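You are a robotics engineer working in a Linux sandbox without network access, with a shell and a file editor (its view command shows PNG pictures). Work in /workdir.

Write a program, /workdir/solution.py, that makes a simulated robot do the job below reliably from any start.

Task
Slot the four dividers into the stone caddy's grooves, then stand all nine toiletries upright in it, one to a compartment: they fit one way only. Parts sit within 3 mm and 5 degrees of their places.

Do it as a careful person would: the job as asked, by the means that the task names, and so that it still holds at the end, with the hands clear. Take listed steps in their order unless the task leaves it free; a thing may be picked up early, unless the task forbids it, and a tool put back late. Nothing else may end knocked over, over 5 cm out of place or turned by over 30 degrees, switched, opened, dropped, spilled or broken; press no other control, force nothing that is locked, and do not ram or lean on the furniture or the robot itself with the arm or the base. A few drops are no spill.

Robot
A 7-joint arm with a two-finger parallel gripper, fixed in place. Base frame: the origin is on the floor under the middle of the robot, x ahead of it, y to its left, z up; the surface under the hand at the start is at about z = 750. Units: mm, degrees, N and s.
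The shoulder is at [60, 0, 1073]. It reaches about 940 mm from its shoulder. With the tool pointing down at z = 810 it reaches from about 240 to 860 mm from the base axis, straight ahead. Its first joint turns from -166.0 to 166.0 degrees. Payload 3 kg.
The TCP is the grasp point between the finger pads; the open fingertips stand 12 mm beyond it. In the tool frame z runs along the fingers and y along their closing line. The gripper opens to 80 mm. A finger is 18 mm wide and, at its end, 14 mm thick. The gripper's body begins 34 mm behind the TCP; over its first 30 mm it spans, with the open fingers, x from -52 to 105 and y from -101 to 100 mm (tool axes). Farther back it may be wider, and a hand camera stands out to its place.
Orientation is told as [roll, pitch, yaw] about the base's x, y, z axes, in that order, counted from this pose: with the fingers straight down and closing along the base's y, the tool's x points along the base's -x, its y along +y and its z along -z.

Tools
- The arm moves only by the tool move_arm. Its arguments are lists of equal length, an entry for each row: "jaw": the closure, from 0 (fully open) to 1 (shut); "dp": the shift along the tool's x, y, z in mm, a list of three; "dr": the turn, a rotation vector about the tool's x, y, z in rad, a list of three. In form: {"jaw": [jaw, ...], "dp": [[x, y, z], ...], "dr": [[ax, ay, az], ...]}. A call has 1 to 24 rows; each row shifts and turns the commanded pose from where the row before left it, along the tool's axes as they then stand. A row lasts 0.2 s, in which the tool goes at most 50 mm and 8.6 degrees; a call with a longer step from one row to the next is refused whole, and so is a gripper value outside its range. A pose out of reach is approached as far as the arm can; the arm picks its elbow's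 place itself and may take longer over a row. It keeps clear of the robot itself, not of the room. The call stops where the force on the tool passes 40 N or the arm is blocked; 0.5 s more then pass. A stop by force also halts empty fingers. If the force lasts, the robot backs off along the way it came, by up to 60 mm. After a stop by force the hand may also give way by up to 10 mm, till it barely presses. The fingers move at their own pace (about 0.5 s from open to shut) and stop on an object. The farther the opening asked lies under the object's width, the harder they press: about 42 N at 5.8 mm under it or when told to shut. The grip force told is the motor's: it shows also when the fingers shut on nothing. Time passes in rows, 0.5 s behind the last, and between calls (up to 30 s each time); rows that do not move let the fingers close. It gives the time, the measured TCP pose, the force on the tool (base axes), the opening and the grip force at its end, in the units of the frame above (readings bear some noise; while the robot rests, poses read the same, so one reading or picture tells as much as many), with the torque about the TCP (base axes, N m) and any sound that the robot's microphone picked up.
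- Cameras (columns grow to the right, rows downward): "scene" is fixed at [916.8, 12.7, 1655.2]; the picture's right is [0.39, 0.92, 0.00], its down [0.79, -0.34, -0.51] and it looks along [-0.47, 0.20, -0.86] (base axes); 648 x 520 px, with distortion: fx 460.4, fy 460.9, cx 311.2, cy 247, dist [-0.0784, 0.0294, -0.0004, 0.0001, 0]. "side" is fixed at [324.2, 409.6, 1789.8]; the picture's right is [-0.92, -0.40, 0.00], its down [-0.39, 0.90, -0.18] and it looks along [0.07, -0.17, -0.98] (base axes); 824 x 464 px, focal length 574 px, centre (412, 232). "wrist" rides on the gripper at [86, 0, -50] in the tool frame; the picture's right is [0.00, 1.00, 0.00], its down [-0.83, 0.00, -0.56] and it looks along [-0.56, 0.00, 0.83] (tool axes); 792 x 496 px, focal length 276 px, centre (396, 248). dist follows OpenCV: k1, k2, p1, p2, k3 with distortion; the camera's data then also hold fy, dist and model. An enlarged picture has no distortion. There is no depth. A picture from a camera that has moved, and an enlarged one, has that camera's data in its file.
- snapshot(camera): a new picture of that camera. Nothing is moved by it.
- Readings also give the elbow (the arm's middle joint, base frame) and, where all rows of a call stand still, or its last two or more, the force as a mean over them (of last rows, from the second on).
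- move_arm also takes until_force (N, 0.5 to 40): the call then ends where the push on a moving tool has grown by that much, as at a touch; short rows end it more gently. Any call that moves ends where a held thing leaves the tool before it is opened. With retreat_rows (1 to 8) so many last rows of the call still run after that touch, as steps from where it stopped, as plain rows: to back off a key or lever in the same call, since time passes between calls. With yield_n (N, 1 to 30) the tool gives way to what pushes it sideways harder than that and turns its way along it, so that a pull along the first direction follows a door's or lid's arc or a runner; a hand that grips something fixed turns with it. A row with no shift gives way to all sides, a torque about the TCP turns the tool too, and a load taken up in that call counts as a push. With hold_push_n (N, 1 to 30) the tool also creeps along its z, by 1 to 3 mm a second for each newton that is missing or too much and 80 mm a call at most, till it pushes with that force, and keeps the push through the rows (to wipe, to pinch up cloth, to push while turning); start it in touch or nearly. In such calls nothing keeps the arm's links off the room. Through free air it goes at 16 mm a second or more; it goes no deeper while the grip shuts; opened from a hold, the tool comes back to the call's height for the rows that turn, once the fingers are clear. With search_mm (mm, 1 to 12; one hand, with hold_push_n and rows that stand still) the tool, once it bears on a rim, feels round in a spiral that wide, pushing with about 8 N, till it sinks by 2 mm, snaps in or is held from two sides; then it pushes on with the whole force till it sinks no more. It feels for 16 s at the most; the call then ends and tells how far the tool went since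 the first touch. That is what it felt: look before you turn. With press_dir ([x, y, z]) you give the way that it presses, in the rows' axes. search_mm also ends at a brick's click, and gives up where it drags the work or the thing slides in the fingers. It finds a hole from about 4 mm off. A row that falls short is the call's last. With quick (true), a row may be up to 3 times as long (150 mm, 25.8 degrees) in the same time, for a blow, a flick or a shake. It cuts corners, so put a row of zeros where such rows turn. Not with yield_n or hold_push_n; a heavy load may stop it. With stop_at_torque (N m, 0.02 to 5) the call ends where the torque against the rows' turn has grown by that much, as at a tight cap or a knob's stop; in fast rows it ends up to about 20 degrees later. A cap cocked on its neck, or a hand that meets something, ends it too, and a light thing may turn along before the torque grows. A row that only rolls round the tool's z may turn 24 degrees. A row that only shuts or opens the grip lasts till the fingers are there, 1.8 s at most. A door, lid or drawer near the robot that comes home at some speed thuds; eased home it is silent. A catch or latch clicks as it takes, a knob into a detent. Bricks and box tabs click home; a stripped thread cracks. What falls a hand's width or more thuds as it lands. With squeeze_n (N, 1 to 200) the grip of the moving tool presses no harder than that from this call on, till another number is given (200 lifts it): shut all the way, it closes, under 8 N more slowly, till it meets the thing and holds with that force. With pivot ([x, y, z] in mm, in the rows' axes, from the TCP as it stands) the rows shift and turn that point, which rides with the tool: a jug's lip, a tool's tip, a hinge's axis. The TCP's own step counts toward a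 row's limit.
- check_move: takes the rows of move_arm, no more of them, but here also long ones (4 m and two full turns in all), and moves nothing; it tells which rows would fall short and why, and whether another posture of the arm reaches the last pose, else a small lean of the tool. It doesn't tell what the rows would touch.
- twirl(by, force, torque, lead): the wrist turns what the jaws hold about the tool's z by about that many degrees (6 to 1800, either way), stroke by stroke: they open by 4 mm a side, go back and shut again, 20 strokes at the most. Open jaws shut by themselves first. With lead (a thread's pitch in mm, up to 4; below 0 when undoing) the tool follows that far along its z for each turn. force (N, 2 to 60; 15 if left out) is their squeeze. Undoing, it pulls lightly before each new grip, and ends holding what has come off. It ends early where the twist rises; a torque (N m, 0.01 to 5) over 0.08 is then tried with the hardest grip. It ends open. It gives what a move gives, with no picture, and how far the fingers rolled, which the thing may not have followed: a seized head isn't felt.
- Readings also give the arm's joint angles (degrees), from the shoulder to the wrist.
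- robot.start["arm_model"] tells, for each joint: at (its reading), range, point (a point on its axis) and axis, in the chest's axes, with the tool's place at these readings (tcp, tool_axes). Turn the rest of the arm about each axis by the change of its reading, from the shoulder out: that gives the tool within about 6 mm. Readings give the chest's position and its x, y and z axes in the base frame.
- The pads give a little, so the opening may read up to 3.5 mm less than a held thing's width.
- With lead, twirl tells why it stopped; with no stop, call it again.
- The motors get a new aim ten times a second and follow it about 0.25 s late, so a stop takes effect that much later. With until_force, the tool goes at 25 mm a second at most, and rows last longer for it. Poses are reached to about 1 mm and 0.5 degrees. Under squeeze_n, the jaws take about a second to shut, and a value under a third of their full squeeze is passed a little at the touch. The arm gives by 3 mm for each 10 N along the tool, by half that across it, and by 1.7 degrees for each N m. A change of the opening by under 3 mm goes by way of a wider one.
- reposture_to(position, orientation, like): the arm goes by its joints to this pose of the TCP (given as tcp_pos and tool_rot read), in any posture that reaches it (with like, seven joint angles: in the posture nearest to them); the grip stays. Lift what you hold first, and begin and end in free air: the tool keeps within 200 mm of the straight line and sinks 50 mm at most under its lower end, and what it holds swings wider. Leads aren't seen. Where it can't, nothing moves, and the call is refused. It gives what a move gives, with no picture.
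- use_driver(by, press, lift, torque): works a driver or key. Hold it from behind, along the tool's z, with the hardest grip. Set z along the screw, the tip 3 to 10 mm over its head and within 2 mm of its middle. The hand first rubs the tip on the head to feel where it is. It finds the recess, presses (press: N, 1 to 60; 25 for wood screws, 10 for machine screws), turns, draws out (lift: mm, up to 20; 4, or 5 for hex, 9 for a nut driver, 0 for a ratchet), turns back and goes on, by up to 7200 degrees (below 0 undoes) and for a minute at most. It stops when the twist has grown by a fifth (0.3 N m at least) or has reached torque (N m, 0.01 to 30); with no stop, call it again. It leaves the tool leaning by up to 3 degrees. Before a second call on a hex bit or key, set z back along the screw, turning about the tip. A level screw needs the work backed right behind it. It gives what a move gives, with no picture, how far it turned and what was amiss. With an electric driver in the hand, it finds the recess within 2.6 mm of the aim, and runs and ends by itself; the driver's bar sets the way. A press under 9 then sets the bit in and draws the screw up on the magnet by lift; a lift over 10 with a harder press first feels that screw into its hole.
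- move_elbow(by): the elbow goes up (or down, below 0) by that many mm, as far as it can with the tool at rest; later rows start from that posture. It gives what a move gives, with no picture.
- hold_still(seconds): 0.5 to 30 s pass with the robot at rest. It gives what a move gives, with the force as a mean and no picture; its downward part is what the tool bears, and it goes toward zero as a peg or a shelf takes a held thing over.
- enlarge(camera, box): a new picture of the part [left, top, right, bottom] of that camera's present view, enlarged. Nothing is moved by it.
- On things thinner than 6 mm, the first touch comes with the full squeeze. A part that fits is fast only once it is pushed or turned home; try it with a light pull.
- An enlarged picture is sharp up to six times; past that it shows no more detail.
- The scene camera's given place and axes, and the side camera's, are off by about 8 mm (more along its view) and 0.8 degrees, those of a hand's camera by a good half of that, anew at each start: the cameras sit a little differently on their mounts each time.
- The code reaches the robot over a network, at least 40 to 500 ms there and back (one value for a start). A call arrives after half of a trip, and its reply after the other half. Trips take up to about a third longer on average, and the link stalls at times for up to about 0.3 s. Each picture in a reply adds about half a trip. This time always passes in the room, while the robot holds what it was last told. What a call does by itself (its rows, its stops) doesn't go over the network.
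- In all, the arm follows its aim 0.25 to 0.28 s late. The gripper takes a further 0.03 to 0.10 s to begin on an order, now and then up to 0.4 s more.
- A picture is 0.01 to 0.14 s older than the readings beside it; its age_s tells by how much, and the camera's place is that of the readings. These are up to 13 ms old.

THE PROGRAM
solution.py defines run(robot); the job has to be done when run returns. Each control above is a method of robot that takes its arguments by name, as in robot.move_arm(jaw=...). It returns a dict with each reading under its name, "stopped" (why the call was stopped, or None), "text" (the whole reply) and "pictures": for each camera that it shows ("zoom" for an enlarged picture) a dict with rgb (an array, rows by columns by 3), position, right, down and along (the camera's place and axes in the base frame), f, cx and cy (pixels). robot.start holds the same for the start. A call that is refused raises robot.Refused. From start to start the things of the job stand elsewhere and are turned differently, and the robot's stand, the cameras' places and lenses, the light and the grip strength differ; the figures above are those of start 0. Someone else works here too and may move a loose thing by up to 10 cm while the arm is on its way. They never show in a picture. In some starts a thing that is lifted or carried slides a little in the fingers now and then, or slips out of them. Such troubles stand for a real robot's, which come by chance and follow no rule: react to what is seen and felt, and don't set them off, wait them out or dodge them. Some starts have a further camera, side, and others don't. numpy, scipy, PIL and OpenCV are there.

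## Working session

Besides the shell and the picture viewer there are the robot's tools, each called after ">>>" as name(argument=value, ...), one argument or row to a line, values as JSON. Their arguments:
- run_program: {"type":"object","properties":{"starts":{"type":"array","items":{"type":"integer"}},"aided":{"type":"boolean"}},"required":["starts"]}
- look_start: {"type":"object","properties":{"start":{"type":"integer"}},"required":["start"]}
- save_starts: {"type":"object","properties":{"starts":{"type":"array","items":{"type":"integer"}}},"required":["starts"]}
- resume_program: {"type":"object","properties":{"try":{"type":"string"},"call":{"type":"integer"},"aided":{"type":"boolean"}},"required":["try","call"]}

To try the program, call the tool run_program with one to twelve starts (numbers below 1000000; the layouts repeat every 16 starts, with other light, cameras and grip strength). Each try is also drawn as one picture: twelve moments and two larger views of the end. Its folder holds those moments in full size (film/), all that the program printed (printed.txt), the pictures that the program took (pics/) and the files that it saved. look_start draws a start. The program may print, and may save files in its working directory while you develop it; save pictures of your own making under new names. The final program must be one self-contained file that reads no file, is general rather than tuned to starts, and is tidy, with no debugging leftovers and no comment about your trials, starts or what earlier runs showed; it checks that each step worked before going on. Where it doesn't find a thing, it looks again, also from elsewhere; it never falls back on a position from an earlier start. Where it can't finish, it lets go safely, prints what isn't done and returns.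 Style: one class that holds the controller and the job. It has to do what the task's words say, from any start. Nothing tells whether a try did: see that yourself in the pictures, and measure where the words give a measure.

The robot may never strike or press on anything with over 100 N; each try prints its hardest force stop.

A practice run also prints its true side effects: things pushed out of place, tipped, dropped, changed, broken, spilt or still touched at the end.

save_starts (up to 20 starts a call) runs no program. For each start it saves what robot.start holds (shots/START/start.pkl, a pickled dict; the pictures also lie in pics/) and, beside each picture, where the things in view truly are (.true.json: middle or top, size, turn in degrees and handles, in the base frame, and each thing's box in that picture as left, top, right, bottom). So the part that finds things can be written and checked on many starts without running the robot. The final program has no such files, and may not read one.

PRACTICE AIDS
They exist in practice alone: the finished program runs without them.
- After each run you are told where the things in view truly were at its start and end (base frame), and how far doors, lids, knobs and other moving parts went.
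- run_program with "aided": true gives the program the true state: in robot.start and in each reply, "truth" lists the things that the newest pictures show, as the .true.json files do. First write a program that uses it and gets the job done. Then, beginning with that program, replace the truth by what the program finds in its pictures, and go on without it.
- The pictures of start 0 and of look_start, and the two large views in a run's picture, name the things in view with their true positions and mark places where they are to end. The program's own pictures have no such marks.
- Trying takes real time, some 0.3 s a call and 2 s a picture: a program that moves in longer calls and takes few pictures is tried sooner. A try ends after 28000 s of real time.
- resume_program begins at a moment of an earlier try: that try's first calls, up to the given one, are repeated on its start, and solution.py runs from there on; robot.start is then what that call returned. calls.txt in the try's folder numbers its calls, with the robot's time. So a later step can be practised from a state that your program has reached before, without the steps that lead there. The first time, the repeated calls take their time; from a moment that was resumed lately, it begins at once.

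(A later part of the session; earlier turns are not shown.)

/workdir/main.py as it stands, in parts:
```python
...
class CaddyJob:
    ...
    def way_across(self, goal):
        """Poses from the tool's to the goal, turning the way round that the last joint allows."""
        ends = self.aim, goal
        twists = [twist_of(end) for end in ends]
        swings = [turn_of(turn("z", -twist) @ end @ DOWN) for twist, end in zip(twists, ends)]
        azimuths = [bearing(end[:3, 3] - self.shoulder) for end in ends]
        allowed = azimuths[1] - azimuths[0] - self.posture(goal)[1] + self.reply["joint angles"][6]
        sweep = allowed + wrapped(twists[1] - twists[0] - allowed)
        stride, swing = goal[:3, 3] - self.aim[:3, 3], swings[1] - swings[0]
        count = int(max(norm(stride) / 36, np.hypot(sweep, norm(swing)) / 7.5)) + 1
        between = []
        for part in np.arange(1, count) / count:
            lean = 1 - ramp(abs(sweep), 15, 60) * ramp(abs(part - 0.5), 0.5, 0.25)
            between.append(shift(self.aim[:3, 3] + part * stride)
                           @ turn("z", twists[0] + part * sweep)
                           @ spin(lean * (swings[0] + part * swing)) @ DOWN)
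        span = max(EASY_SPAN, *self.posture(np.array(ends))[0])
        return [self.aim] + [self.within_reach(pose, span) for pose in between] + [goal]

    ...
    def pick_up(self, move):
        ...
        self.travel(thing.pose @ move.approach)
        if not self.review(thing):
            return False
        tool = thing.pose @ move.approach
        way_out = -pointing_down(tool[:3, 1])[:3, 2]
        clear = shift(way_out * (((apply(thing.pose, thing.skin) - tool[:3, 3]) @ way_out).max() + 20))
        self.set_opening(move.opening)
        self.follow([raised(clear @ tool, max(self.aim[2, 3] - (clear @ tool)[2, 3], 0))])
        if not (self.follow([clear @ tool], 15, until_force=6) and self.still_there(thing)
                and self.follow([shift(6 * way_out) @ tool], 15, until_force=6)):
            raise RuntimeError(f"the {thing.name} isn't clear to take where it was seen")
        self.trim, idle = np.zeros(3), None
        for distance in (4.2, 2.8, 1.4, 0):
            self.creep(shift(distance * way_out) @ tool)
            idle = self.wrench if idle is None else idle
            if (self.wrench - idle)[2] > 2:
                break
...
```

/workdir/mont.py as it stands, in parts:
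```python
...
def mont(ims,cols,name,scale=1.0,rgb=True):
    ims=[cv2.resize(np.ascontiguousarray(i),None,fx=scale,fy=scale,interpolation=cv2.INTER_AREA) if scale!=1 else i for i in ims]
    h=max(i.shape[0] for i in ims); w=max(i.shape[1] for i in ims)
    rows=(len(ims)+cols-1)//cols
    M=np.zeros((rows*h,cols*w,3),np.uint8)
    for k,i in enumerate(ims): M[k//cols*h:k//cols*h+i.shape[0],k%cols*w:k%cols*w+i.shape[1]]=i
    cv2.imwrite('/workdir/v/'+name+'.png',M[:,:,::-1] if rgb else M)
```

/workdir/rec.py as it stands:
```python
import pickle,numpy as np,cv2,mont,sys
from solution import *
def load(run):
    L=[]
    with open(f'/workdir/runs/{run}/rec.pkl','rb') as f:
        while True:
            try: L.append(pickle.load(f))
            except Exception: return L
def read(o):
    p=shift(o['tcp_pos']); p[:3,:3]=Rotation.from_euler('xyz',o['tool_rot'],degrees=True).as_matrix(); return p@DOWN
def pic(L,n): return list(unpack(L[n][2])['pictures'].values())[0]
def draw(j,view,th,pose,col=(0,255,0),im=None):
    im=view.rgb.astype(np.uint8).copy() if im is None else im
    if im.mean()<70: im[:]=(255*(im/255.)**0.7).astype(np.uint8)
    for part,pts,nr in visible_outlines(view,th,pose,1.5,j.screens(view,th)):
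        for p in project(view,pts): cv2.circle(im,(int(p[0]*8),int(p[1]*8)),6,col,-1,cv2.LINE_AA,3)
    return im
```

>>> run_program(
  starts=[32,33,34,35,39,40,42,43],
  aided=true,
)

```text
start 32: the program ran to its end; ended at 117 s after 62 calls; force stops 0; side effects: none; picture: runs/015_start32/film.png
truly, at the start (base frame, mm): long divider middle [383.0, 227.0, 774.0], turned -45.0 degrees; short divider middle [524.0, 86.0, 774.0], turned 135.0 degrees; long divider middle [554.0, 115.0, 774.0], turned 135.0 degrees; short divider middle [412.0, 257.0, 774.0], turned -45.0 degrees; cold cream jar middle [797.0, 97.0, 784.0], turned -45.0 degrees; lip balm middle [268.0, 333.0, 791.0], turned -24.0 degrees; soap carton middle [337.0, 346.0, 794.0], turned 79.0 degrees; cotton bud box middle [661.0, 132.0, 799.0], turned 130.0 degrees; nail polish middle [722.0, 40.0, 799.0], turned 134.0 degrees; scent bottle middle [382.0, 438.0, 804.0], turned 110.0 degrees; rose water bottle middle [772.0, 173.0, 810.0], turned -22.0 degrees; talc tin middle [495.0, 410.0, 816.0], turned -40.0 degrees; hair oil bottle middle [297.0, 516.0, 810.0], turned 166.0 degrees; black work board middle [534.0, 237.0, 760.0], turned -45.0 degrees; stone caddy middle [569.0, 272.0, 779.0], turned -45.0 degrees
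truly, at the end (base frame, mm): long divider middle [416.0, 235.0, 774.0], turned -45.0 degrees; short divider middle [524.0, 86.0, 774.0], turned 135.0 degrees; long divider middle [554.0, 115.0, 774.0], turned 135.0 degrees; short divider middle [412.0, 257.0, 774.0], turned -45.0 degrees; cold cream jar middle [797.0, 97.0, 784.0], turned -45.0 degrees; lip balm middle [268.0, 333.0, 791.0], turned -24.0 degrees; soap carton middle [337.0, 346.0, 794.0], turned 79.0 degrees; cotton bud box middle [661.0, 132.0, 799.0], turned 130.0 degrees; nail polish middle [722.0, 40.0, 799.0], turned 134.0 degrees; scent bottle middle [382.0, 438.0, 804.0], turned 110.0 degrees; rose water bottle middle [772.0, 173.0, 810.0], turned -22.0 degrees; talc tin middle [495.0, 410.0, 816.0], turned -40.0 degrees; hair oil bottle middle [297.0, 516.0, 810.0], turned 166.0 degrees; black work board middle [534.0, 237.0, 760.0], turned -45.0 degrees; stone caddy middle [569.0, 272.0, 779.0], turned -45.0 degrees
   INJECTED SLIP at row 2 w 0.1
Setback: the long divider slipped out of the fingers.
There is no way to move the long divider.
There is no way to move the long divider.
There is no way to move the long divider.
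Not in the caddy: long divider, long divider, short divider, short divider, cold cream jar, lip balm, soap car
calls 62 pics 24 sim 117.1 real 181 cpu 20

start 33: the program ran to its end; ended at 300 s after 148 calls; force stops 0; side effects: none; picture: runs/015_start33/film.png
truly, at the start (base frame, mm): long divider middle [453.0, 227.0, 774.0], turned -45.0 degrees; short divider middle [595.0, 86.0, 774.0], turned 135.0 degrees; long divider middle [624.0, 116.0, 774.0], turned 135.0 degrees; short divider middle [483.0, 257.0, 774.0], turned -45.0 degrees; cold cream jar middle [807.0, -83.0, 775.0], turned -14.0 degrees; lip balm middle [331.0, 350.0, 791.0], turned 133.0 degrees; soap carton middle [403.0, 536.0, 785.0], turned 116.0 degrees; cotton bud box middle [768.0, 96.0, 799.0], turned 169.0 degrees; nail polish middle [673.0, 125.0, 799.0], turned -3.0 degrees; scent bottle middle [510.0, 364.0, 804.0], turned -14.0 degrees; rose water bottle middle [818.0, 325.0, 762.0], turned -26.0 degrees; talc tin middle [725.0, 176.0, 816.0], turned -39.0 degrees; hair oil bottle middle [447.0, 393.0, 819.0], turned 164.0 degrees; black work board middle [604.0, 237.0, 760.0], turned -45.0 degrees; stone caddy middle [640.0, 272.0, 779.0], turned -45.0 degrees
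truly, at the end (base frame, mm): long divider middle [580.0, 333.0, 836.0], turned -43.0 degrees; short divider middle [595.0, 86.0, 774.0], turned 135.0 degrees; long divider middle [624.0, 115.0, 774.0], turned 135.0 degrees; short divider middle [970.0, 190.0, 765.0], turned -180.0 degrees; cold cream jar middle [807.0, -83.0, 775.0], turned -14.0 degrees; lip balm middle [332.0, 350.0, 791.0], turned 133.0 degrees; soap carton middle [403.0, 536.0, 785.0], turned 116.0 degrees; cotton bud box middle [768.0, 96.0, 799.0], turned 169.0 degrees; nail polish middle [673.0, 125.0, 799.0], turned -3.0 degrees; scent bottle middle [510.0, 364.0, 804.0], turned -14.0 degrees; rose water bottle middle [818.0, 325.0, 762.0], turned -26.0 degrees; talc tin middle [727.0, 175.0, 816.0], turned -39.0 degrees; hair oil bottle middle [447.0, 393.0, 819.0], turned 164.0 degrees; stone caddy middle [640.0, 272.0, 779.0], turned -45.0 degrees; black work board middle [605.0, 237.0, 760.0], turned -45.0 degrees; kettle lid middle [844.0, 558.0, 925.0], turned 32.0 degrees
truly, parts that move: cutlery drawer slides from 0 (shut) to 310 (open) mm: 0 at the start, 0 to 0 on the way, 0 at the end
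   INJECTED SLIP at row 0 w 0.1
Setback: the long divider slipped out of the fingers.
Setback: the arm didn't get there (None).
Setback: the arm didn't get there (None).
There is no way to move the long divider.
There is no way to move the long divider.
There is no way to move the long divider.
Not in the caddy: long divider, long divider, short divider, short divider, cold cream jar, lip balm, soap car
calls 148 pics 45 sim 300.0 real 481 cpu 26

start 34: the program ran to its end; ended at 201 s after 107 calls; force stops 0; side effects: none; picture: runs/015_start34/film.png
truly, at the start (base frame, mm): long divider middle [210.0, 531.0, 774.0], turned 0.0 degrees; short divider middle [410.0, 531.0, 774.0], turned 180.0 degrees; long divider middle [410.0, 573.0, 774.0], turned -180.0 degrees; short divider middle [210.0, 573.0, 774.0], turned 0.0 degrees; cold cream jar middle [563.0, 528.0, 784.0], turned 64.0 degrees; lip balm middle [101.0, 582.0, 791.0], turned -79.0 degrees; soap carton middle [444.0, 650.0, 794.0], turned -148.0 degrees; cotton bud box middle [552.0, 715.0, 799.0], turned -158.0 degrees; nail polish middle [532.0, 612.0, 799.0], turned -126.0 degrees; scent bottle middle [75.0, 680.0, 804.0], turned 131.0 degrees; rose water bottle middle [202.0, 823.0, 801.0], turned -16.0 degrees; talc tin middle [151.0, 700.0, 816.0], turned 132.0 degrees; hair oil bottle middle [86.0, 509.0, 819.0], turned -153.0 degrees; black work board middle [310.0, 645.0, 760.0], turned 0.0 degrees; stone caddy middle [310.0, 695.0, 779.0], turned 0.0 degrees
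truly, at the end (base frame, mm): long divider middle [254.0, 606.0, 774.0], turned 0.0 degrees; short divider middle [410.0, 531.0, 774.0], turned -180.0 degrees; long divider middle [310.0, 660.0, 784.0], turned 0.0 degrees; short divider middle [210.0, 573.0, 774.0], turned 0.0 degrees; cold cream jar middle [563.0, 528.0, 784.0], turned 64.0 degrees; lip balm middle [101.0, 582.0, 791.0], turned -79.0 degrees; soap carton middle [444.0, 650.0, 794.0], turned -148.0 degrees; cotton bud box middle [552.0, 715.0, 799.0], turned -158.0 degrees; nail polish middle [532.0, 612.0, 799.0], turned -125.0 degrees; scent bottle middle [75.0, 680.0, 804.0], turned 131.0 degrees; rose water bottle middle [202.0, 823.0, 801.0], turned -16.0 degrees; talc tin middle [151.0, 700.0, 816.0], turned 132.0 degrees; hair oil bottle middle [86.0, 509.0, 819.0], turned -153.0 degrees; black work board middle [310.0, 645.0, 760.0], turned 0.0 degrees; stone caddy middle [310.0, 695.0, 779.0], turned 0.0 degrees
   INJECTED SLIP at row 5 w 0.0
Setback: the long divider slipped out of the fingers.
There is no way to move the long divider.
There is no way to move the long divider.
There is no way to move the long divider.
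Not in the caddy: long divider, short divider, short divider, cold cream jar, lip balm, soap carton, cotton bu
calls 107 pics 29 sim 200.4 real 341 cpu 18

start 35: the program ran to its end; ended at 451 s after 268 calls; force stops 0; side effects: none; picture: runs/015_start35/film.png
truly, at the start (base frame, mm): long divider middle [418.0, 262.0, 774.0], turned -45.0 degrees; short divider middle [559.0, 121.0, 774.0], turned 135.0 degrees; long divider middle [589.0, 151.0, 774.0], turned 135.0 degrees; short divider middle [448.0, 292.0, 774.0], turned -45.0 degrees; cold cream jar middle [704.0, 194.0, 784.0], turned 179.0 degrees; lip balm middle [456.0, 408.0, 791.0], turned 3.0 degrees; soap carton middle [445.0, 490.0, 794.0], turned -107.0 degrees; cotton bud box middle [823.0, 50.0, 790.0], turned 93.0 degrees; nail polish middle [786.0, 153.0, 799.0], turned 166.0 degrees; scent bottle middle [286.0, 453.0, 795.0], turned -130.0 degrees; rose water bottle middle [777.0, 255.0, 810.0], turned 28.0 degrees; talc tin middle [321.0, 545.0, 807.0], turned -15.0 degrees; hair oil bottle middle [386.0, 578.0, 810.0], turned -43.0 degrees; stone caddy middle [605.0, 308.0, 779.0], turned -45.0 degrees; black work board middle [569.0, 272.0, 760.0], turned -45.0 degrees
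truly, at the end (base frame, mm): long divider middle [611.0, 314.0, 784.0], turned -45.0 degrees; short divider middle [632.0, 280.0, 784.0], turned 45.0 degrees; long divider middle [580.0, 283.0, 784.0], turned -45.0 degrees; short divider middle [587.0, 325.0, 784.0], turned 45.0 degrees; cold cream jar middle [704.0, 194.0, 784.0], turned 179.0 degrees; lip balm middle [456.0, 408.0, 791.0], turned 3.0 degrees; soap carton middle [445.0, 490.0, 794.0], turned -107.0 degrees; cotton bud box middle [823.0, 50.0, 790.0], turned 93.0 degrees; nail polish middle [786.0, 153.0, 799.0], turned 166.0 degrees; scent bottle middle [286.0, 453.0, 795.0], turned -130.0 degrees; rose water bottle middle [777.0, 255.0, 810.0], turned 28.0 degrees; talc tin middle [321.0, 545.0, 807.0], turned -15.0 degrees; hair oil bottle middle [386.0, 578.0, 810.0], turned -43.0 degrees; stone caddy middle [605.0, 308.0, 779.0], turned -45.0 degrees; black work board middle [569.0, 272.0, 760.0], turned -45.0 degrees; cutlery drawer middle [539.0, 376.0, 638.0], slid to 0.0 (shut 0.0, open 310.0)
truly, parts that move: cutlery drawer slides from 0 (shut) to 310 (open) mm: 0 at the start, 0 to 0 on the way, 0 at the end
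   INJECTED SLIP at row 9 w 0.1
Setback: the short divider slipped out of the fingers.
Traceback (most recent call last):
SystemExit: dividers done
calls 268 pics 51 sim 450.8 real 630 cpu 22

start 39: the program ran to its end; ended at 363 s after 205 calls; force stops 0; side effects: none; picture: runs/015_start39/film.png
truly, at the start (base frame, mm): long divider middle [453.0, 298.0, 774.0], turned -45.0 degrees; short divider middle [595.0, 157.0, 774.0], turned 135.0 degrees; long divider middle [624.0, 186.0, 774.0], turned 135.0 degrees; short divider middle [483.0, 328.0, 774.0], turned -45.0 degrees; cold cream jar middle [880.0, 127.0, 775.0], turned -15.0 degrees; lip balm middle [392.0, 564.0, 782.0], turned -10.0 degrees; soap carton middle [510.0, 523.0, 794.0], turned 47.0 degrees; cotton bud box middle [868.0, 60.0, 771.0], turned 158.0 degrees; nail polish middle [698.0, 26.0, 799.0], turned 41.0 degrees; scent bottle middle [467.0, 421.0, 804.0], turned 4.0 degrees; rose water bottle middle [742.0, 418.0, 801.0], turned 126.0 degrees; talc tin middle [425.0, 625.0, 807.0], turned 50.0 degrees; hair oil bottle middle [358.0, 385.0, 819.0], turned -118.0 degrees
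truly, at the end (base frame, mm): long divider middle [646.0, 349.0, 784.0], turned -45.0 degrees; short divider middle [668.0, 316.0, 784.0], turned 45.0 degrees; long divider middle [615.0, 318.0, 784.0], turned -45.0 degrees; short divider middle [622.0, 360.0, 784.0], turned 45.0 degrees; cold cream jar middle [880.0, 127.0, 775.0], turned -15.0 degrees; lip balm middle [392.0, 564.0, 782.0], turned -10.0 degrees; soap carton middle [510.0, 523.0, 794.0], turned 47.0 degrees; cotton bud box middle [868.0, 60.0, 771.0], turned 158.0 degrees; nail polish middle [698.0, 26.0, 799.0], turned 41.0 degrees; scent bottle middle [467.0, 421.0, 804.0], turned 4.0 degrees; rose water bottle middle [742.0, 418.0, 801.0], turned 126.0 degrees; talc tin middle [425.0, 625.0, 807.0], turned 50.0 degrees; hair oil bottle middle [358.0, 385.0, 819.0], turned -118.0 degrees; stone caddy middle [640.0, 343.0, 779.0], turned -45.0 degrees; black work board middle [605.0, 308.0, 760.0], turned -45.0 degrees; kettle lid middle [844.0, 629.0, 925.0], turned 32.0 degrees
Traceback (most recent call last):
SystemExit: dividers done
calls 205 pics 34 sim 363.0 real 591 cpu 24

start 40: the program ran to its end; ended at 691 s after 385 calls; force stops 0; side effects: none; picture: runs/015_start40/film.png
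truly, at the start (base frame, mm): long divider middle [160.0, 481.0, 774.0], turned 0.0 degrees; short divider middle [360.0, 481.0, 774.0], turned 180.0 degrees; long divider middle [360.0, 523.0, 774.0], turned 180.0 degrees; short divider middle [160.0, 523.0, 774.0], turned 0.0 degrees; cold cream jar middle [425.0, 572.0, 784.0], turned -155.0 degrees; lip balm middle [-86.0, 478.0, 782.0], turned 77.0 degrees; soap carton middle [19.0, 608.0, 794.0], turned -99.0 degrees; cotton bud box middle [527.0, 649.0, 799.0], turned -164.0 degrees; nail polish middle [430.0, 645.0, 799.0], turned -85.0 degrees; scent bottle middle [2.0, 532.0, 804.0], turned -56.0 degrees; rose water bottle middle [412.0, 802.0, 762.0], turned 160.0 degrees; talc tin middle [90.0, 662.0, 816.0], turned -177.0 degrees; hair oil bottle middle [32.0, 459.0, 819.0], turned 81.0 degrees; stone caddy middle [260.0, 645.0, 779.0], turned 0.0 degrees; black work board middle [260.0, 595.0, 760.0], turned 0.0 degrees; cutlery drawer middle [165.0, 647.0, 638.0], slid to 0.0 (shut 0.0, open 310.0)
truly, at the end (base frame, mm): long divider middle [260.0, 610.0, 784.0], turned 0.0 degrees; short divider middle [299.0, 645.0, 784.0], turned 90.0 degrees; long divider middle [260.0, 654.0, 784.0], turned 0.0 degrees; short divider middle [236.0, 645.0, 784.0], turned 90.0 degrees; cold cream jar middle [425.0, 572.0, 784.0], turned -155.0 degrees; lip balm middle [-86.0, 478.0, 782.0], turned 77.0 degrees; soap carton middle [19.0, 608.0, 794.0], turned -99.0 degrees; cotton bud box middle [527.0, 649.0, 799.0], turned -164.0 degrees; nail polish middle [430.0, 645.0, 799.0], turned -85.0 degrees; scent bottle middle [2.0, 532.0, 804.0], turned -56.0 degrees; rose water bottle middle [412.0, 802.0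, 762.0], turned 160.0 degrees; talc tin middle [-89.0, 696.0, 768.0], turned 160.0 degrees; hair oil bottle middle [32.0, 459.0, 819.0], turned 81.0 degrees; stone caddy middle [260.0, 645.0, 779.0], turned 0.0 degrees; black work board middle [260.0, 595.0, 760.0], turned 0.0 degrees; cutlery drawer middle [165.0, 647.0, 638.0], slid to 0.0 (shut 0.0, open 310.0)
truly, parts that move: cutlery drawer slides from 0 (shut) to 310 (open) mm: 0 at the start, 0 to 0 on the way, 0 at the end
   INJECTED SLIP at row 9 w 0.1
Setback: the short divider slipped out of the fingers.
   INJECTED SLIP at row 0 w 0.0
Setback: the short divider slipped out of the fingers.
Setback: the talc tin slipped out of the fingers.
Traceback (most recent call last):
SystemExit: dividers done
calls 385 pics 84 sim 690.6 real 841 cpu 48

start 42: the program ran to its end; ended at 408 s after 240 calls; force stops 0; side effects: none; picture: runs/015_start42/film.png
truly, at the start (base frame, mm): long divider middle [559.0, 333.0, 774.0], turned -45.0 degrees; short divider middle [701.0, 192.0, 774.0], turned 135.0 degrees; long divider middle [730.0, 222.0, 774.0], turned 135.0 degrees; short divider middle [589.0, 363.0, 774.0], turned -45.0 degrees; cold cream jar middle [826.0, 135.0, 784.0], turned 70.0 degrees; lip balm middle [500.0, 434.0, 791.0], turned -17.0 degrees; soap carton middle [612.0, 563.0, 794.0], turned 17.0 degrees; cotton bud box middle [924.0, 59.0, 790.0], turned 58.0 degrees; nail polish middle [932.0, 256.0, 799.0], turned -153.0 degrees; scent bottle middle [517.0, 523.0, 804.0], turned 71.0 degrees; rose water bottle middle [787.0, 530.0, 801.0], turned 118.0 degrees; talc tin middle [591.0, 468.0, 816.0], turned 99.0 degrees; hair oil bottle middle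 [408.0, 541.0, 810.0], turned -169.0 degrees
truly, at the end (base frame, mm): long divider middle [721.0, 354.0, 784.0], turned -45.0 degrees; short divider middle [773.0, 351.0, 784.0], turned 45.0 degrees; long divider middle [752.0, 385.0, 784.0], turned -45.0 degrees; short divider middle [728.0, 396.0, 784.0], turned 45.0 degrees; cold cream jar middle [826.0, 135.0, 784.0], turned 70.0 degrees; lip balm middle [500.0, 434.0, 791.0], turned -17.0 degrees; soap carton middle [612.0, 563.0, 794.0], turned 17.0 degrees; cotton bud box middle [924.0, 59.0, 790.0], turned 58.0 degrees; nail polish middle [932.0, 256.0, 799.0], turned -153.0 degrees; scent bottle middle [517.0, 523.0, 804.0], turned 71.0 degrees; rose water bottle middle [787.0, 530.0, 801.0], turned 118.0 degrees; talc tin middle [472.0, 635.0, 807.0], turned 90.0 degrees; hair oil bottle middle [408.0, 541.0, 810.0], turned -169.0 degrees; stone caddy middle [746.0, 378.0, 779.0], turned -45.0 degrees; black work board middle [710.0, 343.0, 760.0], turned -45.0 degrees; cutlery drawer middle [680.0, 447.0, 638.0], slid to 0.0 (shut 0.0, open 310.0)
truly, parts that move: cutlery drawer slides from 0 (shut) to 310 (open) mm: 0 at the start, 0 to 0 on the way, 0 at the end
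Traceback (most recent call last):
SystemExit: dividers done
calls 240 pics 45 sim 407.9 real 649 cpu 18

start 43: the program ran to its end; ended at 127 s after 62 calls; force stops 0; side effects: none; picture: runs/015_start43/film.png
truly, at the start (base frame, mm): long divider middle [453.0, 227.0, 774.0], turned -45.0 degrees; short divider middle [595.0, 86.0, 774.0], turned 135.0 degrees; long divider middle [624.0, 115.0, 774.0], turned 135.0 degrees; short divider middle [483.0, 257.0, 774.0], turned -45.0 degrees; cold cream jar middle [720.0, 160.0, 784.0], turned 102.0 degrees; lip balm middle [374.0, 309.0, 791.0], turned -152.0 degrees; soap carton middle [507.0, 316.0, 794.0], turned 108.0 degrees; cotton bud box middle [824.0, 116.0, 799.0], turned -173.0 degrees; nail polish middle [807.0, -36.0, 790.0], turned 69.0 degrees; scent bottle middle [515.0, 398.0, 804.0], turned -140.0 degrees; rose water bottle middle [688.0, 426.0, 801.0], turned 0.0 degrees; talc tin middle [307.0, 433.0, 807.0], turned 35.0 degrees; hair oil bottle middle [332.0, 510.0, 768.0], turned -134.0 degrees; black work board middle [605.0, 237.0, 760.0], turned -45.0 degrees
truly, at the end (base frame, mm): long divider middle [476.0, 241.0, 768.0], turned -45.0 degrees; short divider middle [595.0, 86.0, 774.0], turned 135.0 degrees; long divider middle [624.0, 115.0, 774.0], turned 135.0 degrees; short divider middle [483.0, 257.0, 774.0], turned -45.0 degrees; cold cream jar middle [720.0, 160.0, 784.0], turned 102.0 degrees; lip balm middle [374.0, 309.0, 791.0], turned -152.0 degrees; soap carton middle [507.0, 316.0, 794.0], turned 108.0 degrees; cotton bud box middle [824.0, 116.0, 799.0], turned -173.0 degrees; nail polish middle [807.0, -36.0, 790.0], turned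 69.0 degrees; scent bottle middle [515.0, 398.0, 804.0], turned -140.0 degrees; rose water bottle middle [688.0, 426.0, 801.0], turned 0.0 degrees; talc tin middle [307.0, 433.0, 807.0], turned 35.0 degrees; hair oil bottle middle [332.0, 510.0, 768.0], turned -134.0 degrees; black work board middle [605.0, 237.0, 760.0], turned -45.0 degrees; stone caddy middle [640.0, 272.0, 779.0], turned -45.0 degrees
truly, parts that move: cutlery drawer slides from 0 (shut) to 310 (open) mm: 0 at the start, 0 to 0 on the way, 0 at the end
   INJECTED SLIP at row 1 w 0.0
Setback: the long divider slipped out of the fingers.
There is no way to move the long divider.
There is no way to move the long divider.
There is no way to move the long divider.
Not in the caddy: long divider, long divider, short divider, short divider, cold cream jar, lip balm, soap car
calls 62 pics 24 sim 126.3 real 191 cpu 18
```

```bash
cd /workdir; for s in 32 33 34 43 35 40; do echo == $s; sed -n '/INJECTED/,$p' runs/015_start$s/out.txt | grep -v "^      \(cold\|lip\|soap\|cott\|nail\|scent\|rose\|talc\|hair\)\|survey\|refit\|There is" | cut -c1-200 | head -$([ $s = 33 ] && echo 22 || echo 9); done; ls runs/015_start32
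```

```text
== 32
   INJECTED SLIP at row 2 w 0.1
Setback: the long divider slipped out of the fingers.
#62 p24 t117   closely long divider True guess [ -83.5 -134.    26.8] tilt 12.5 yaw 179.2 ERR [-0.8  1.4 11. ] ttilt 0 -> [ -82.  -134.    -0.2] tilt 0.0 yaw 0.1 ERR [ 0.2  0.4 -0.9] ttilt 0 True
#62 p24 t117   seek long divider [ -82.  -134.    -0.2] tilt 0.0 yaw 0.1 ERR [ 0.2  0.4 -0.9] ttilt 0 cpu 3
      long divider [ -82.  -134.    -0.2] tilt 0.0 yaw 0.1 ERR [ 0.2  0.4 -0.9] ttilt 0 True
Not in the caddy: long divider, long divider, short divider, short divider, cold cream jar, lip balm, soap carton, cotton bud box, nail polish, scent bottle, rose water bottle, talc tin, hair oil bott
calls 62 pics 24 sim 117.1 real 181 cpu 20
== 33
   INJECTED SLIP at row 0 w 0.1
Setback: the long divider slipped out of the fingers.
#62 p24 t118   closely long divider True guess [ -92.3 -190.2   38.6] tilt 137.8 yaw 3.0 ERR [ 1.9 -6.4 35.4] ttilt 90 -> [ -98.4 -187.3    2. ] tilt 90.0 yaw -0.2 ERR [-0.4 -0.  -1.2] ttilt 90 True
#62 p24 t118   seek long divider [ -98.4 -187.3    2. ] tilt 90.0 yaw -0.2 ERR [-0.4 -0.  -1.2] ttilt 90 cpu 3
      long divider [ -98.4 -187.3    2. ] tilt 90.0 yaw -0.2 ERR [-0.4 -0.  -1.2] ttilt 90 True
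#62 p24 t118 MOVE short divider to [291.5 167.5  -9. ] up 1.0 cost 38.1 tilt 30/30 w 4/16 tcp [56.  0. 30.] cpu 0
#76 p27 t145   grip 0.89 d [ 0.8 -0.   0.3] [-0.  -0.2 -0. ] w 3.0 F [ 0.2  0.2 -0. ]  0.0 ERR [-0.5 -0.4 -1.2] ttilt 180
#80 p28 t156   hold True 0.84 0.84  -134.9 ERR [ 0.6 -0.4 -1.5] ttilt 180
Setback: the arm didn't get there (None).
Setback: the arm didn't get there (None).
   #90 STOP stopped in row 7: the arm was blocked (forearm on something outside) F [-0.8, -0.2, -0.6] w 3.0
#103 p33 t214   closely short divider True guess [293.9 177.2  11.3] tilt 1.5 yaw -134.8 ERR [ 2.3 -0.7 19. ] ttilt 180 -> [291.7 174.9  -8.7] tilt 0.0 yaw -134.8 ERR [-0.5 -0.6 -0.9] ttilt 180 True
#109 p36 t226 MOVE long divider to [-86.1 -15.   77.3] up -0.0 cost 35.7 tilt 45/49 w 30/42 tcp [ 0.  12.4 15. ] cpu 0
#122 p39 t248   grip 0.70 d [-0.3 -0.1  2.1] [ 0.  -0.2 -0. ] w 28.5 F [-0.2  1.3  6.1]  -0.1 ERR [-0.6 -0.2 -1.2] ttilt 92
#126 p40 t260   hold True 0.71 0.68  1.1 ERR [-0.8  1.7 -1.5] ttilt 90
#135 p40 t275   lower True steps 7 off [ 0.5 -0.2  0.3] F [-1.4 -0.7  5.9] maxlat 1.6 maxT 0.11  
#148 p45 t300   closely long divider True guess [-86.1   0.   77.3] tilt 90.0 yaw 0.0 ERR [-1.1  0.5 -0.9] ttilt 90 -> [-84.8  -0.1  77.4] tilt 90.0 yaw 0.6 ERR [-0.2 -0.5 -0.8] ttilt 90 True
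Not in the caddy: long divider, long divider, short divider, short divider, cold cream jar, lip balm, soap carton, cotton bud box, nail polish, scent bottle, rose water bottle, talc tin, hair oil bott
calls 148 pics 45 sim 300.0 real 481 cpu 26
== 34
   INJECTED SLIP at row 5 w 0.0
Setback: the long divider slipped out of the fingers.
#107 p29 t200   closely long divider True guess [-56.4 -88.1  21.6] tilt 12.7 yaw 178.8 ERR [-0.   0.5  5.6] ttilt 0 -> [-56.1 -89.5  -0.1] tilt 0.1 yaw -0.0 ERR [ 0.2 -0.9 -1.1] ttilt 0 True
#107 p29 t200   seek long divider [-56.1 -89.5  -0.1] tilt 0.1 yaw -0.0 ERR [ 0.2 -0.9 -1.1] ttilt 0 cpu 3
      long divider [-56.1 -89.5  -0.1] tilt 0.1 yaw -0.0 ERR [ 0.2 -0.9 -1.1] ttilt 0 True
Not in the caddy: long divider, short divider, short divider, cold cream jar, lip balm, soap carton, cotton bud box, nail polish, scent bottle, rose water bottle, talc tin, hair oil bottle
calls 107 pics 29 sim 200.4 real 341 cpu 18
== 43
   INJECTED SLIP at row 1 w 0.0
Setback: the long divider slipped out of the fingers.
#62 p24 t126   closely long divider True guess [ -90.6 -140.7   40.4] tilt 44.9 yaw 179.1 ERR [ 0.2 -5.  30.5] ttilt 59 -> [ -93.5 -138.1    9.7] tilt 58.4 yaw 0.0 ERR [-0.1 -1.1 -0.2] ttilt 59 True
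#62 p24 t126   seek long divider [ -93.5 -138.1    9.7] tilt 58.4 yaw 0.0 ERR [-0.1 -1.1 -0.2] ttilt 59 cpu 3
      long divider [ -93.5 -138.1    9.7] tilt 58.4 yaw 0.0 ERR [-0.1 -1.1 -0.2] ttilt 59 True
Not in the caddy: long divider, long divider, short divider, short divider, cold cream jar, lip balm, soap carton, cotton bud box, nail polish, scent bottle, rose water bottle, talc tin, hair oil bott
calls 62 pics 24 sim 126.3 real 191 cpu 18
== 35
   INJECTED SLIP at row 9 w 0.1
Setback: the short divider slipped out of the fingers.
#152 p34 t265   closely short divider True guess [ 56.7 -47.1  54.8] tilt 179.9 yaw 117.3 ERR [ 0.4 -1.  -0.7] ttilt 180 -> [ 56.3 -46.8  40. ] tilt 0.2 yaw 117.2 ERR [ 0.3 -0.5 -0.5] ttilt 180 True
#152 p34 t265   seek short divider [ 56.3 -46.8  40. ] tilt 0.2 yaw 117.2 ERR [ 0.3 -0.5 -0.5] ttilt 180 cpu 3
      short divider [ 56.3 -46.8  40. ] tilt 0.2 yaw 117.2 ERR [ 0.3 -0.5 -0.5] ttilt 180 True
#152 p34 t265 MOVE short divider to [-172.5  167.5   -9. ] up 1.0 cost 11.9 tilt 0/0 w 4/16 tcp [-0.  0. 26.] cpu 0
#165 p37 t285   grip 0.65 d [-0.7  0.1  0.3] [-0.  -0.2  0. ] w 3.2 F [ 0.1 -0.2 -0.1]  117.2 ERR [ 0.4 -0.3 -0.4] ttilt 180
#168 p38 t293   hold True 0.91 0.91  135.1 ERR [-0.2  0.9 -0.3] ttilt 180
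#178 p38 t310   lower True steps 8 off [ 0.3  0.1 -0.3] F [-1.  -0.9  3.4] maxlat 1.3 maxT 0.05  
== 40
   INJECTED SLIP at row 9 w 0.1
Setback: the short divider slipped out of the fingers.
#152 p35 t273   seek short divider None cpu 1
#166 p42 t304   closely short divider True guess [ 51.2 -36.   55.1] tilt 179.6 yaw 110.1 ERR [ 0.8 -0.  -0.7] ttilt 180 -> [ 51.1 -36.   40.2] tilt 0.2 yaw 110.0 ERR [ 0.6 -0.1 -0.6] ttilt 180 True
#166 p42 t304   seek short divider [ 51.1 -36.   40.2] tilt 0.2 yaw 110.0 ERR [ 0.6 -0.1 -0.6] ttilt 180 cpu 4
      short divider [ 51.1 -36.   40.2] tilt 0.2 yaw 110.0 ERR [ 0.6 -0.1 -0.6] ttilt 180 True
#166 p42 t304 MOVE short divider to [-172.5  167.5   -9. ] up 1.0 cost 15.0 tilt 10/10 w 4/16 tcp [ 7. -0. 26.] cpu 0
#179 p45 t324   grip 0.85 d [-0.3 -0.2  0.2] [ 0.  -0.3 -0. ] w 3.6 F [ 0.3 -0.3  0.3]  110.1 ERR [ 0.9 -0.  -0.7] ttilt 180
#183 p46 t333   hold True 0.79 0.80  -90.4 ERR [-0.3 -0.  -0.5] ttilt 180
calls.txt
close_62.pkl
film
film.png
out.txt
pics
printed.txt
rec.pkl
seek_54.pkl
solution.py
```

```bash
cd /workdir; cat > t_a.py <<'E'
from rec import *
ims=[]
for s in (32,33,34,43):
    L=load('015_start%d'%s); P=[n for n,(a,k,o) in enumerate(L) if o.get('pictures') and a=='enlarge']
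    ims+=[pic(L,n)['rgb'] for n in (P[-3],P[-2])]
mont.mont(ims,4,'a',.6)
E
python t_a.py
```

```text
(no output)
```

View /workdir/v/a.png

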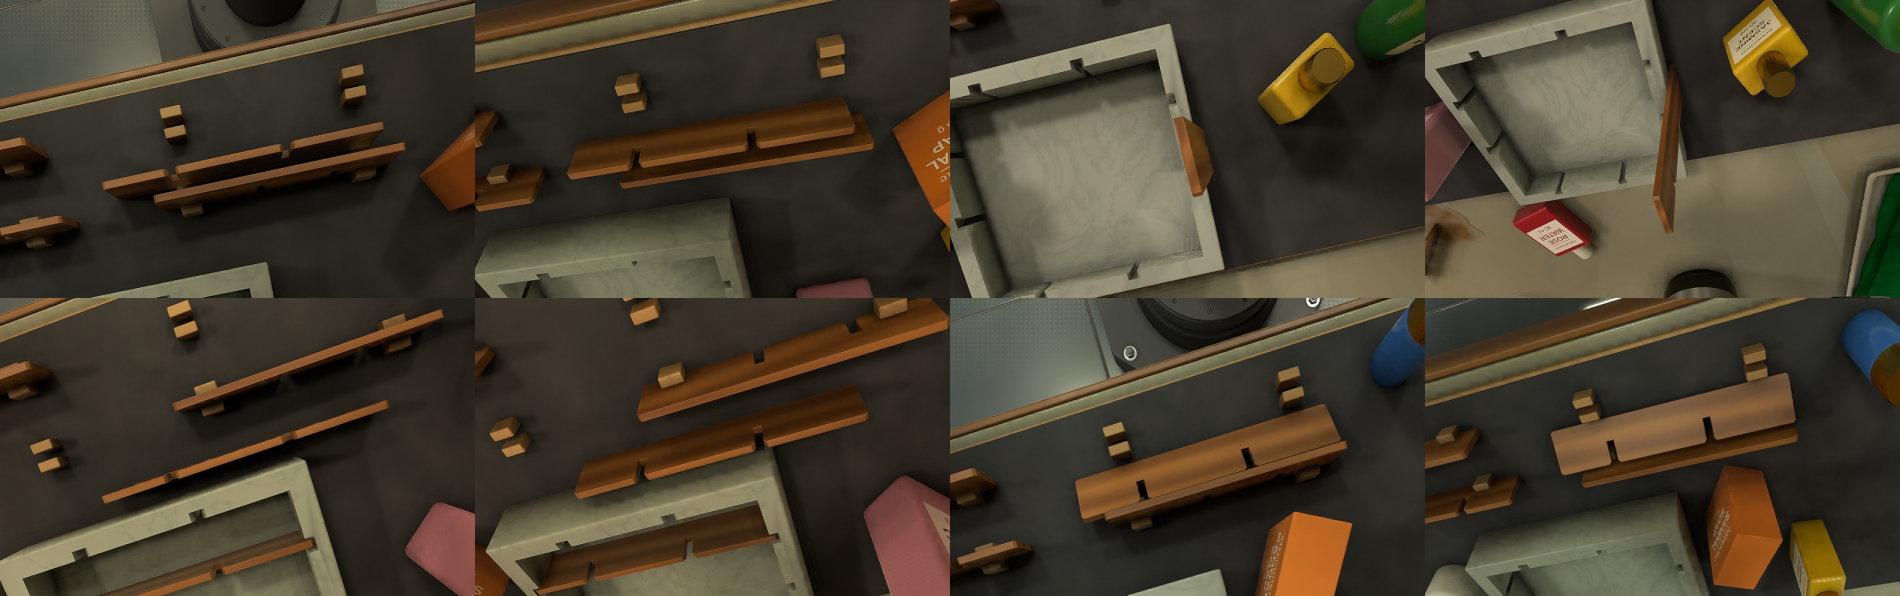

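```bash
cd /workdir
python - <<'E'
from rec import *
L=load('015_start33')
for n in range(77,93):
    a,k,o=L[n]
    if 'tcp_pos' in o: print(n,len(k['dp']),k.get('until_force',''),o['tcp_pos'],o['tool_rot'],o['joint angles'],o['elbow'],str(o['stopped'])[:30], '|', o['text'][:150].replace('\n',' ') if n in (82,83,84,85) else '')
E
```

```text
77 14  [522.1, 216.2, 938.5] [0.1, 30.2, -45.0] [35.6, 12.7, -19.4, 123.1, 33.8, 65.2, 41.1] [193.6, 62.2, 1364.2] None | 
78 24  [807.9, 192.2, 1042.0] [-0.1, -0.2, 121.7] [15.3, 49.0, -2.0, 48.7, 1.7, 82.3, -107.9] [345.8, 75.7, 1218.1] None | 
79 11  [907.7, 183.6, 1040.4] [0.0, 30.2, 180.0] [11.4, 51.0, 3.0, 55.6, -12.4, 44.4, -160.7] [350.0, 63.6, 1209.1] None | 
81 4  [907.6, 183.6, 1040.2] [0.0, 30.2, 180.0] [11.4, 51.0, 3.0, 55.6, -12.4, 44.4, -160.7] [350.0, 63.6, 1209.1] None | 
82 24 6 [907.8, 184.9, 810.4] [0.0, 30.2, 180.0] [12.7, 71.5, -0.3, 52.6, -13.4, 27.0, -156.9] [379.9, 72.2, 1092.4] None | time: 167.5 tcp_pos: [907.8, 184.9, 810.4] tool_rot: [0.0, 30.2, 180.0] force: [0.4, 0.2, 0.2] ft_torque: [-0.01, 0.01, 0.04] width: 3.0 grip_force: 4
83 2 6 [908.7, 186.1, 793.0] [-0.1, 30.3, 179.9] [12.8, 74.8, -0.3, 49.1, -13.5, 27.0, -156.7] [378.4, 73.6, 1074.7] None | time: 168.8 tcp_pos: [908.7, 186.1, 793.0] tool_rot: [-0.1, 30.3, 179.9] force: [-0.5, -0.2, -0.9] ft_torque: [0.0, 0.03, -0.03] width: 3.0 grip_force
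84 4  [909.5, 186.0, 793.5] [-0.2, 30.5, 179.9] [12.7, 75.0, -0.2, 48.8, -13.5, 27.0, -156.8] [379.8, 72.8, 1076.5] None | time: 170.2 tcp_pos: [909.5, 186.0, 793.5] tool_rot: [-0.2, 30.5, 179.9] force: [-0.3, 0.5, -0.1] mean force: [-0.2, 0.12, 0.04] ft_torque: [-0.01, -0
85 4  [910.7, 186.5, 794.6] [-0.4, 30.9, 179.8] [12.7, 75.4, -0.2, 48.1, -13.4, 26.9, -156.8] [379.6, 71.2, 1072.6] None | time: 171.6 tcp_pos: [910.7, 186.5, 794.6] tool_rot: [-0.4, 30.9, 179.8] force: [-0.7, -0.4, 0.0] mean force: [-0.11, 0.17, 0.26] ft_torque: [-0.01, 0
86 5  [911.3, 187.1, 796.3] [-0.6, 31.4, 179.7] [12.7, 75.2, -0.3, 48.4, -13.5, 26.2, -156.5] [378.8, 74.0, 1072.7] None | 
87 13  [908.6, 183.7, 905.4] [0.0, 30.2, 180.0] [13.0, 60.1, -0.5, 59.2, -11.4, 31.7, -158.9] [369.2, 71.4, 1156.5] None | 
88 24 3 [908.8, 183.8, 847.1] [0.0, 30.2, 180.0] [12.9, 66.7, -0.7, 55.8, -12.2, 28.5, -157.9] [376.9, 73.0, 1120.4] None | 
89 24 3 [910.3, 185.7, 793.2] [-0.1, 30.4, 179.9] [12.9, 75.3, -0.7, 48.2, -12.7, 27.3, -157.2] [378.1, 70.4, 1072.1] None | 
90 15 3 [915.1, 189.0, 797.5] [-0.6, 31.6, 179.8] [12.9, 76.4, -0.4, 46.0, -12.9, 27.1, -157.2] [379.9, 69.8, 1064.9] stopped in row 7: the arm was  | 
91 2  [915.1, 188.6, 797.9] [-0.7, 31.8, 179.8] [12.9, 76.2, -0.4, 46.4, -12.9, 26.7, -157.2] [380.8, 73.7, 1066.7] None | 
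92 13  [911.7, 186.1, 916.1] [-0.6, 31.4, 179.8] [11.8, 59.7, 1.6, 59.0, -13.9, 31.2, -157.8] [366.9, 65.6, 1162.7] None | 
```

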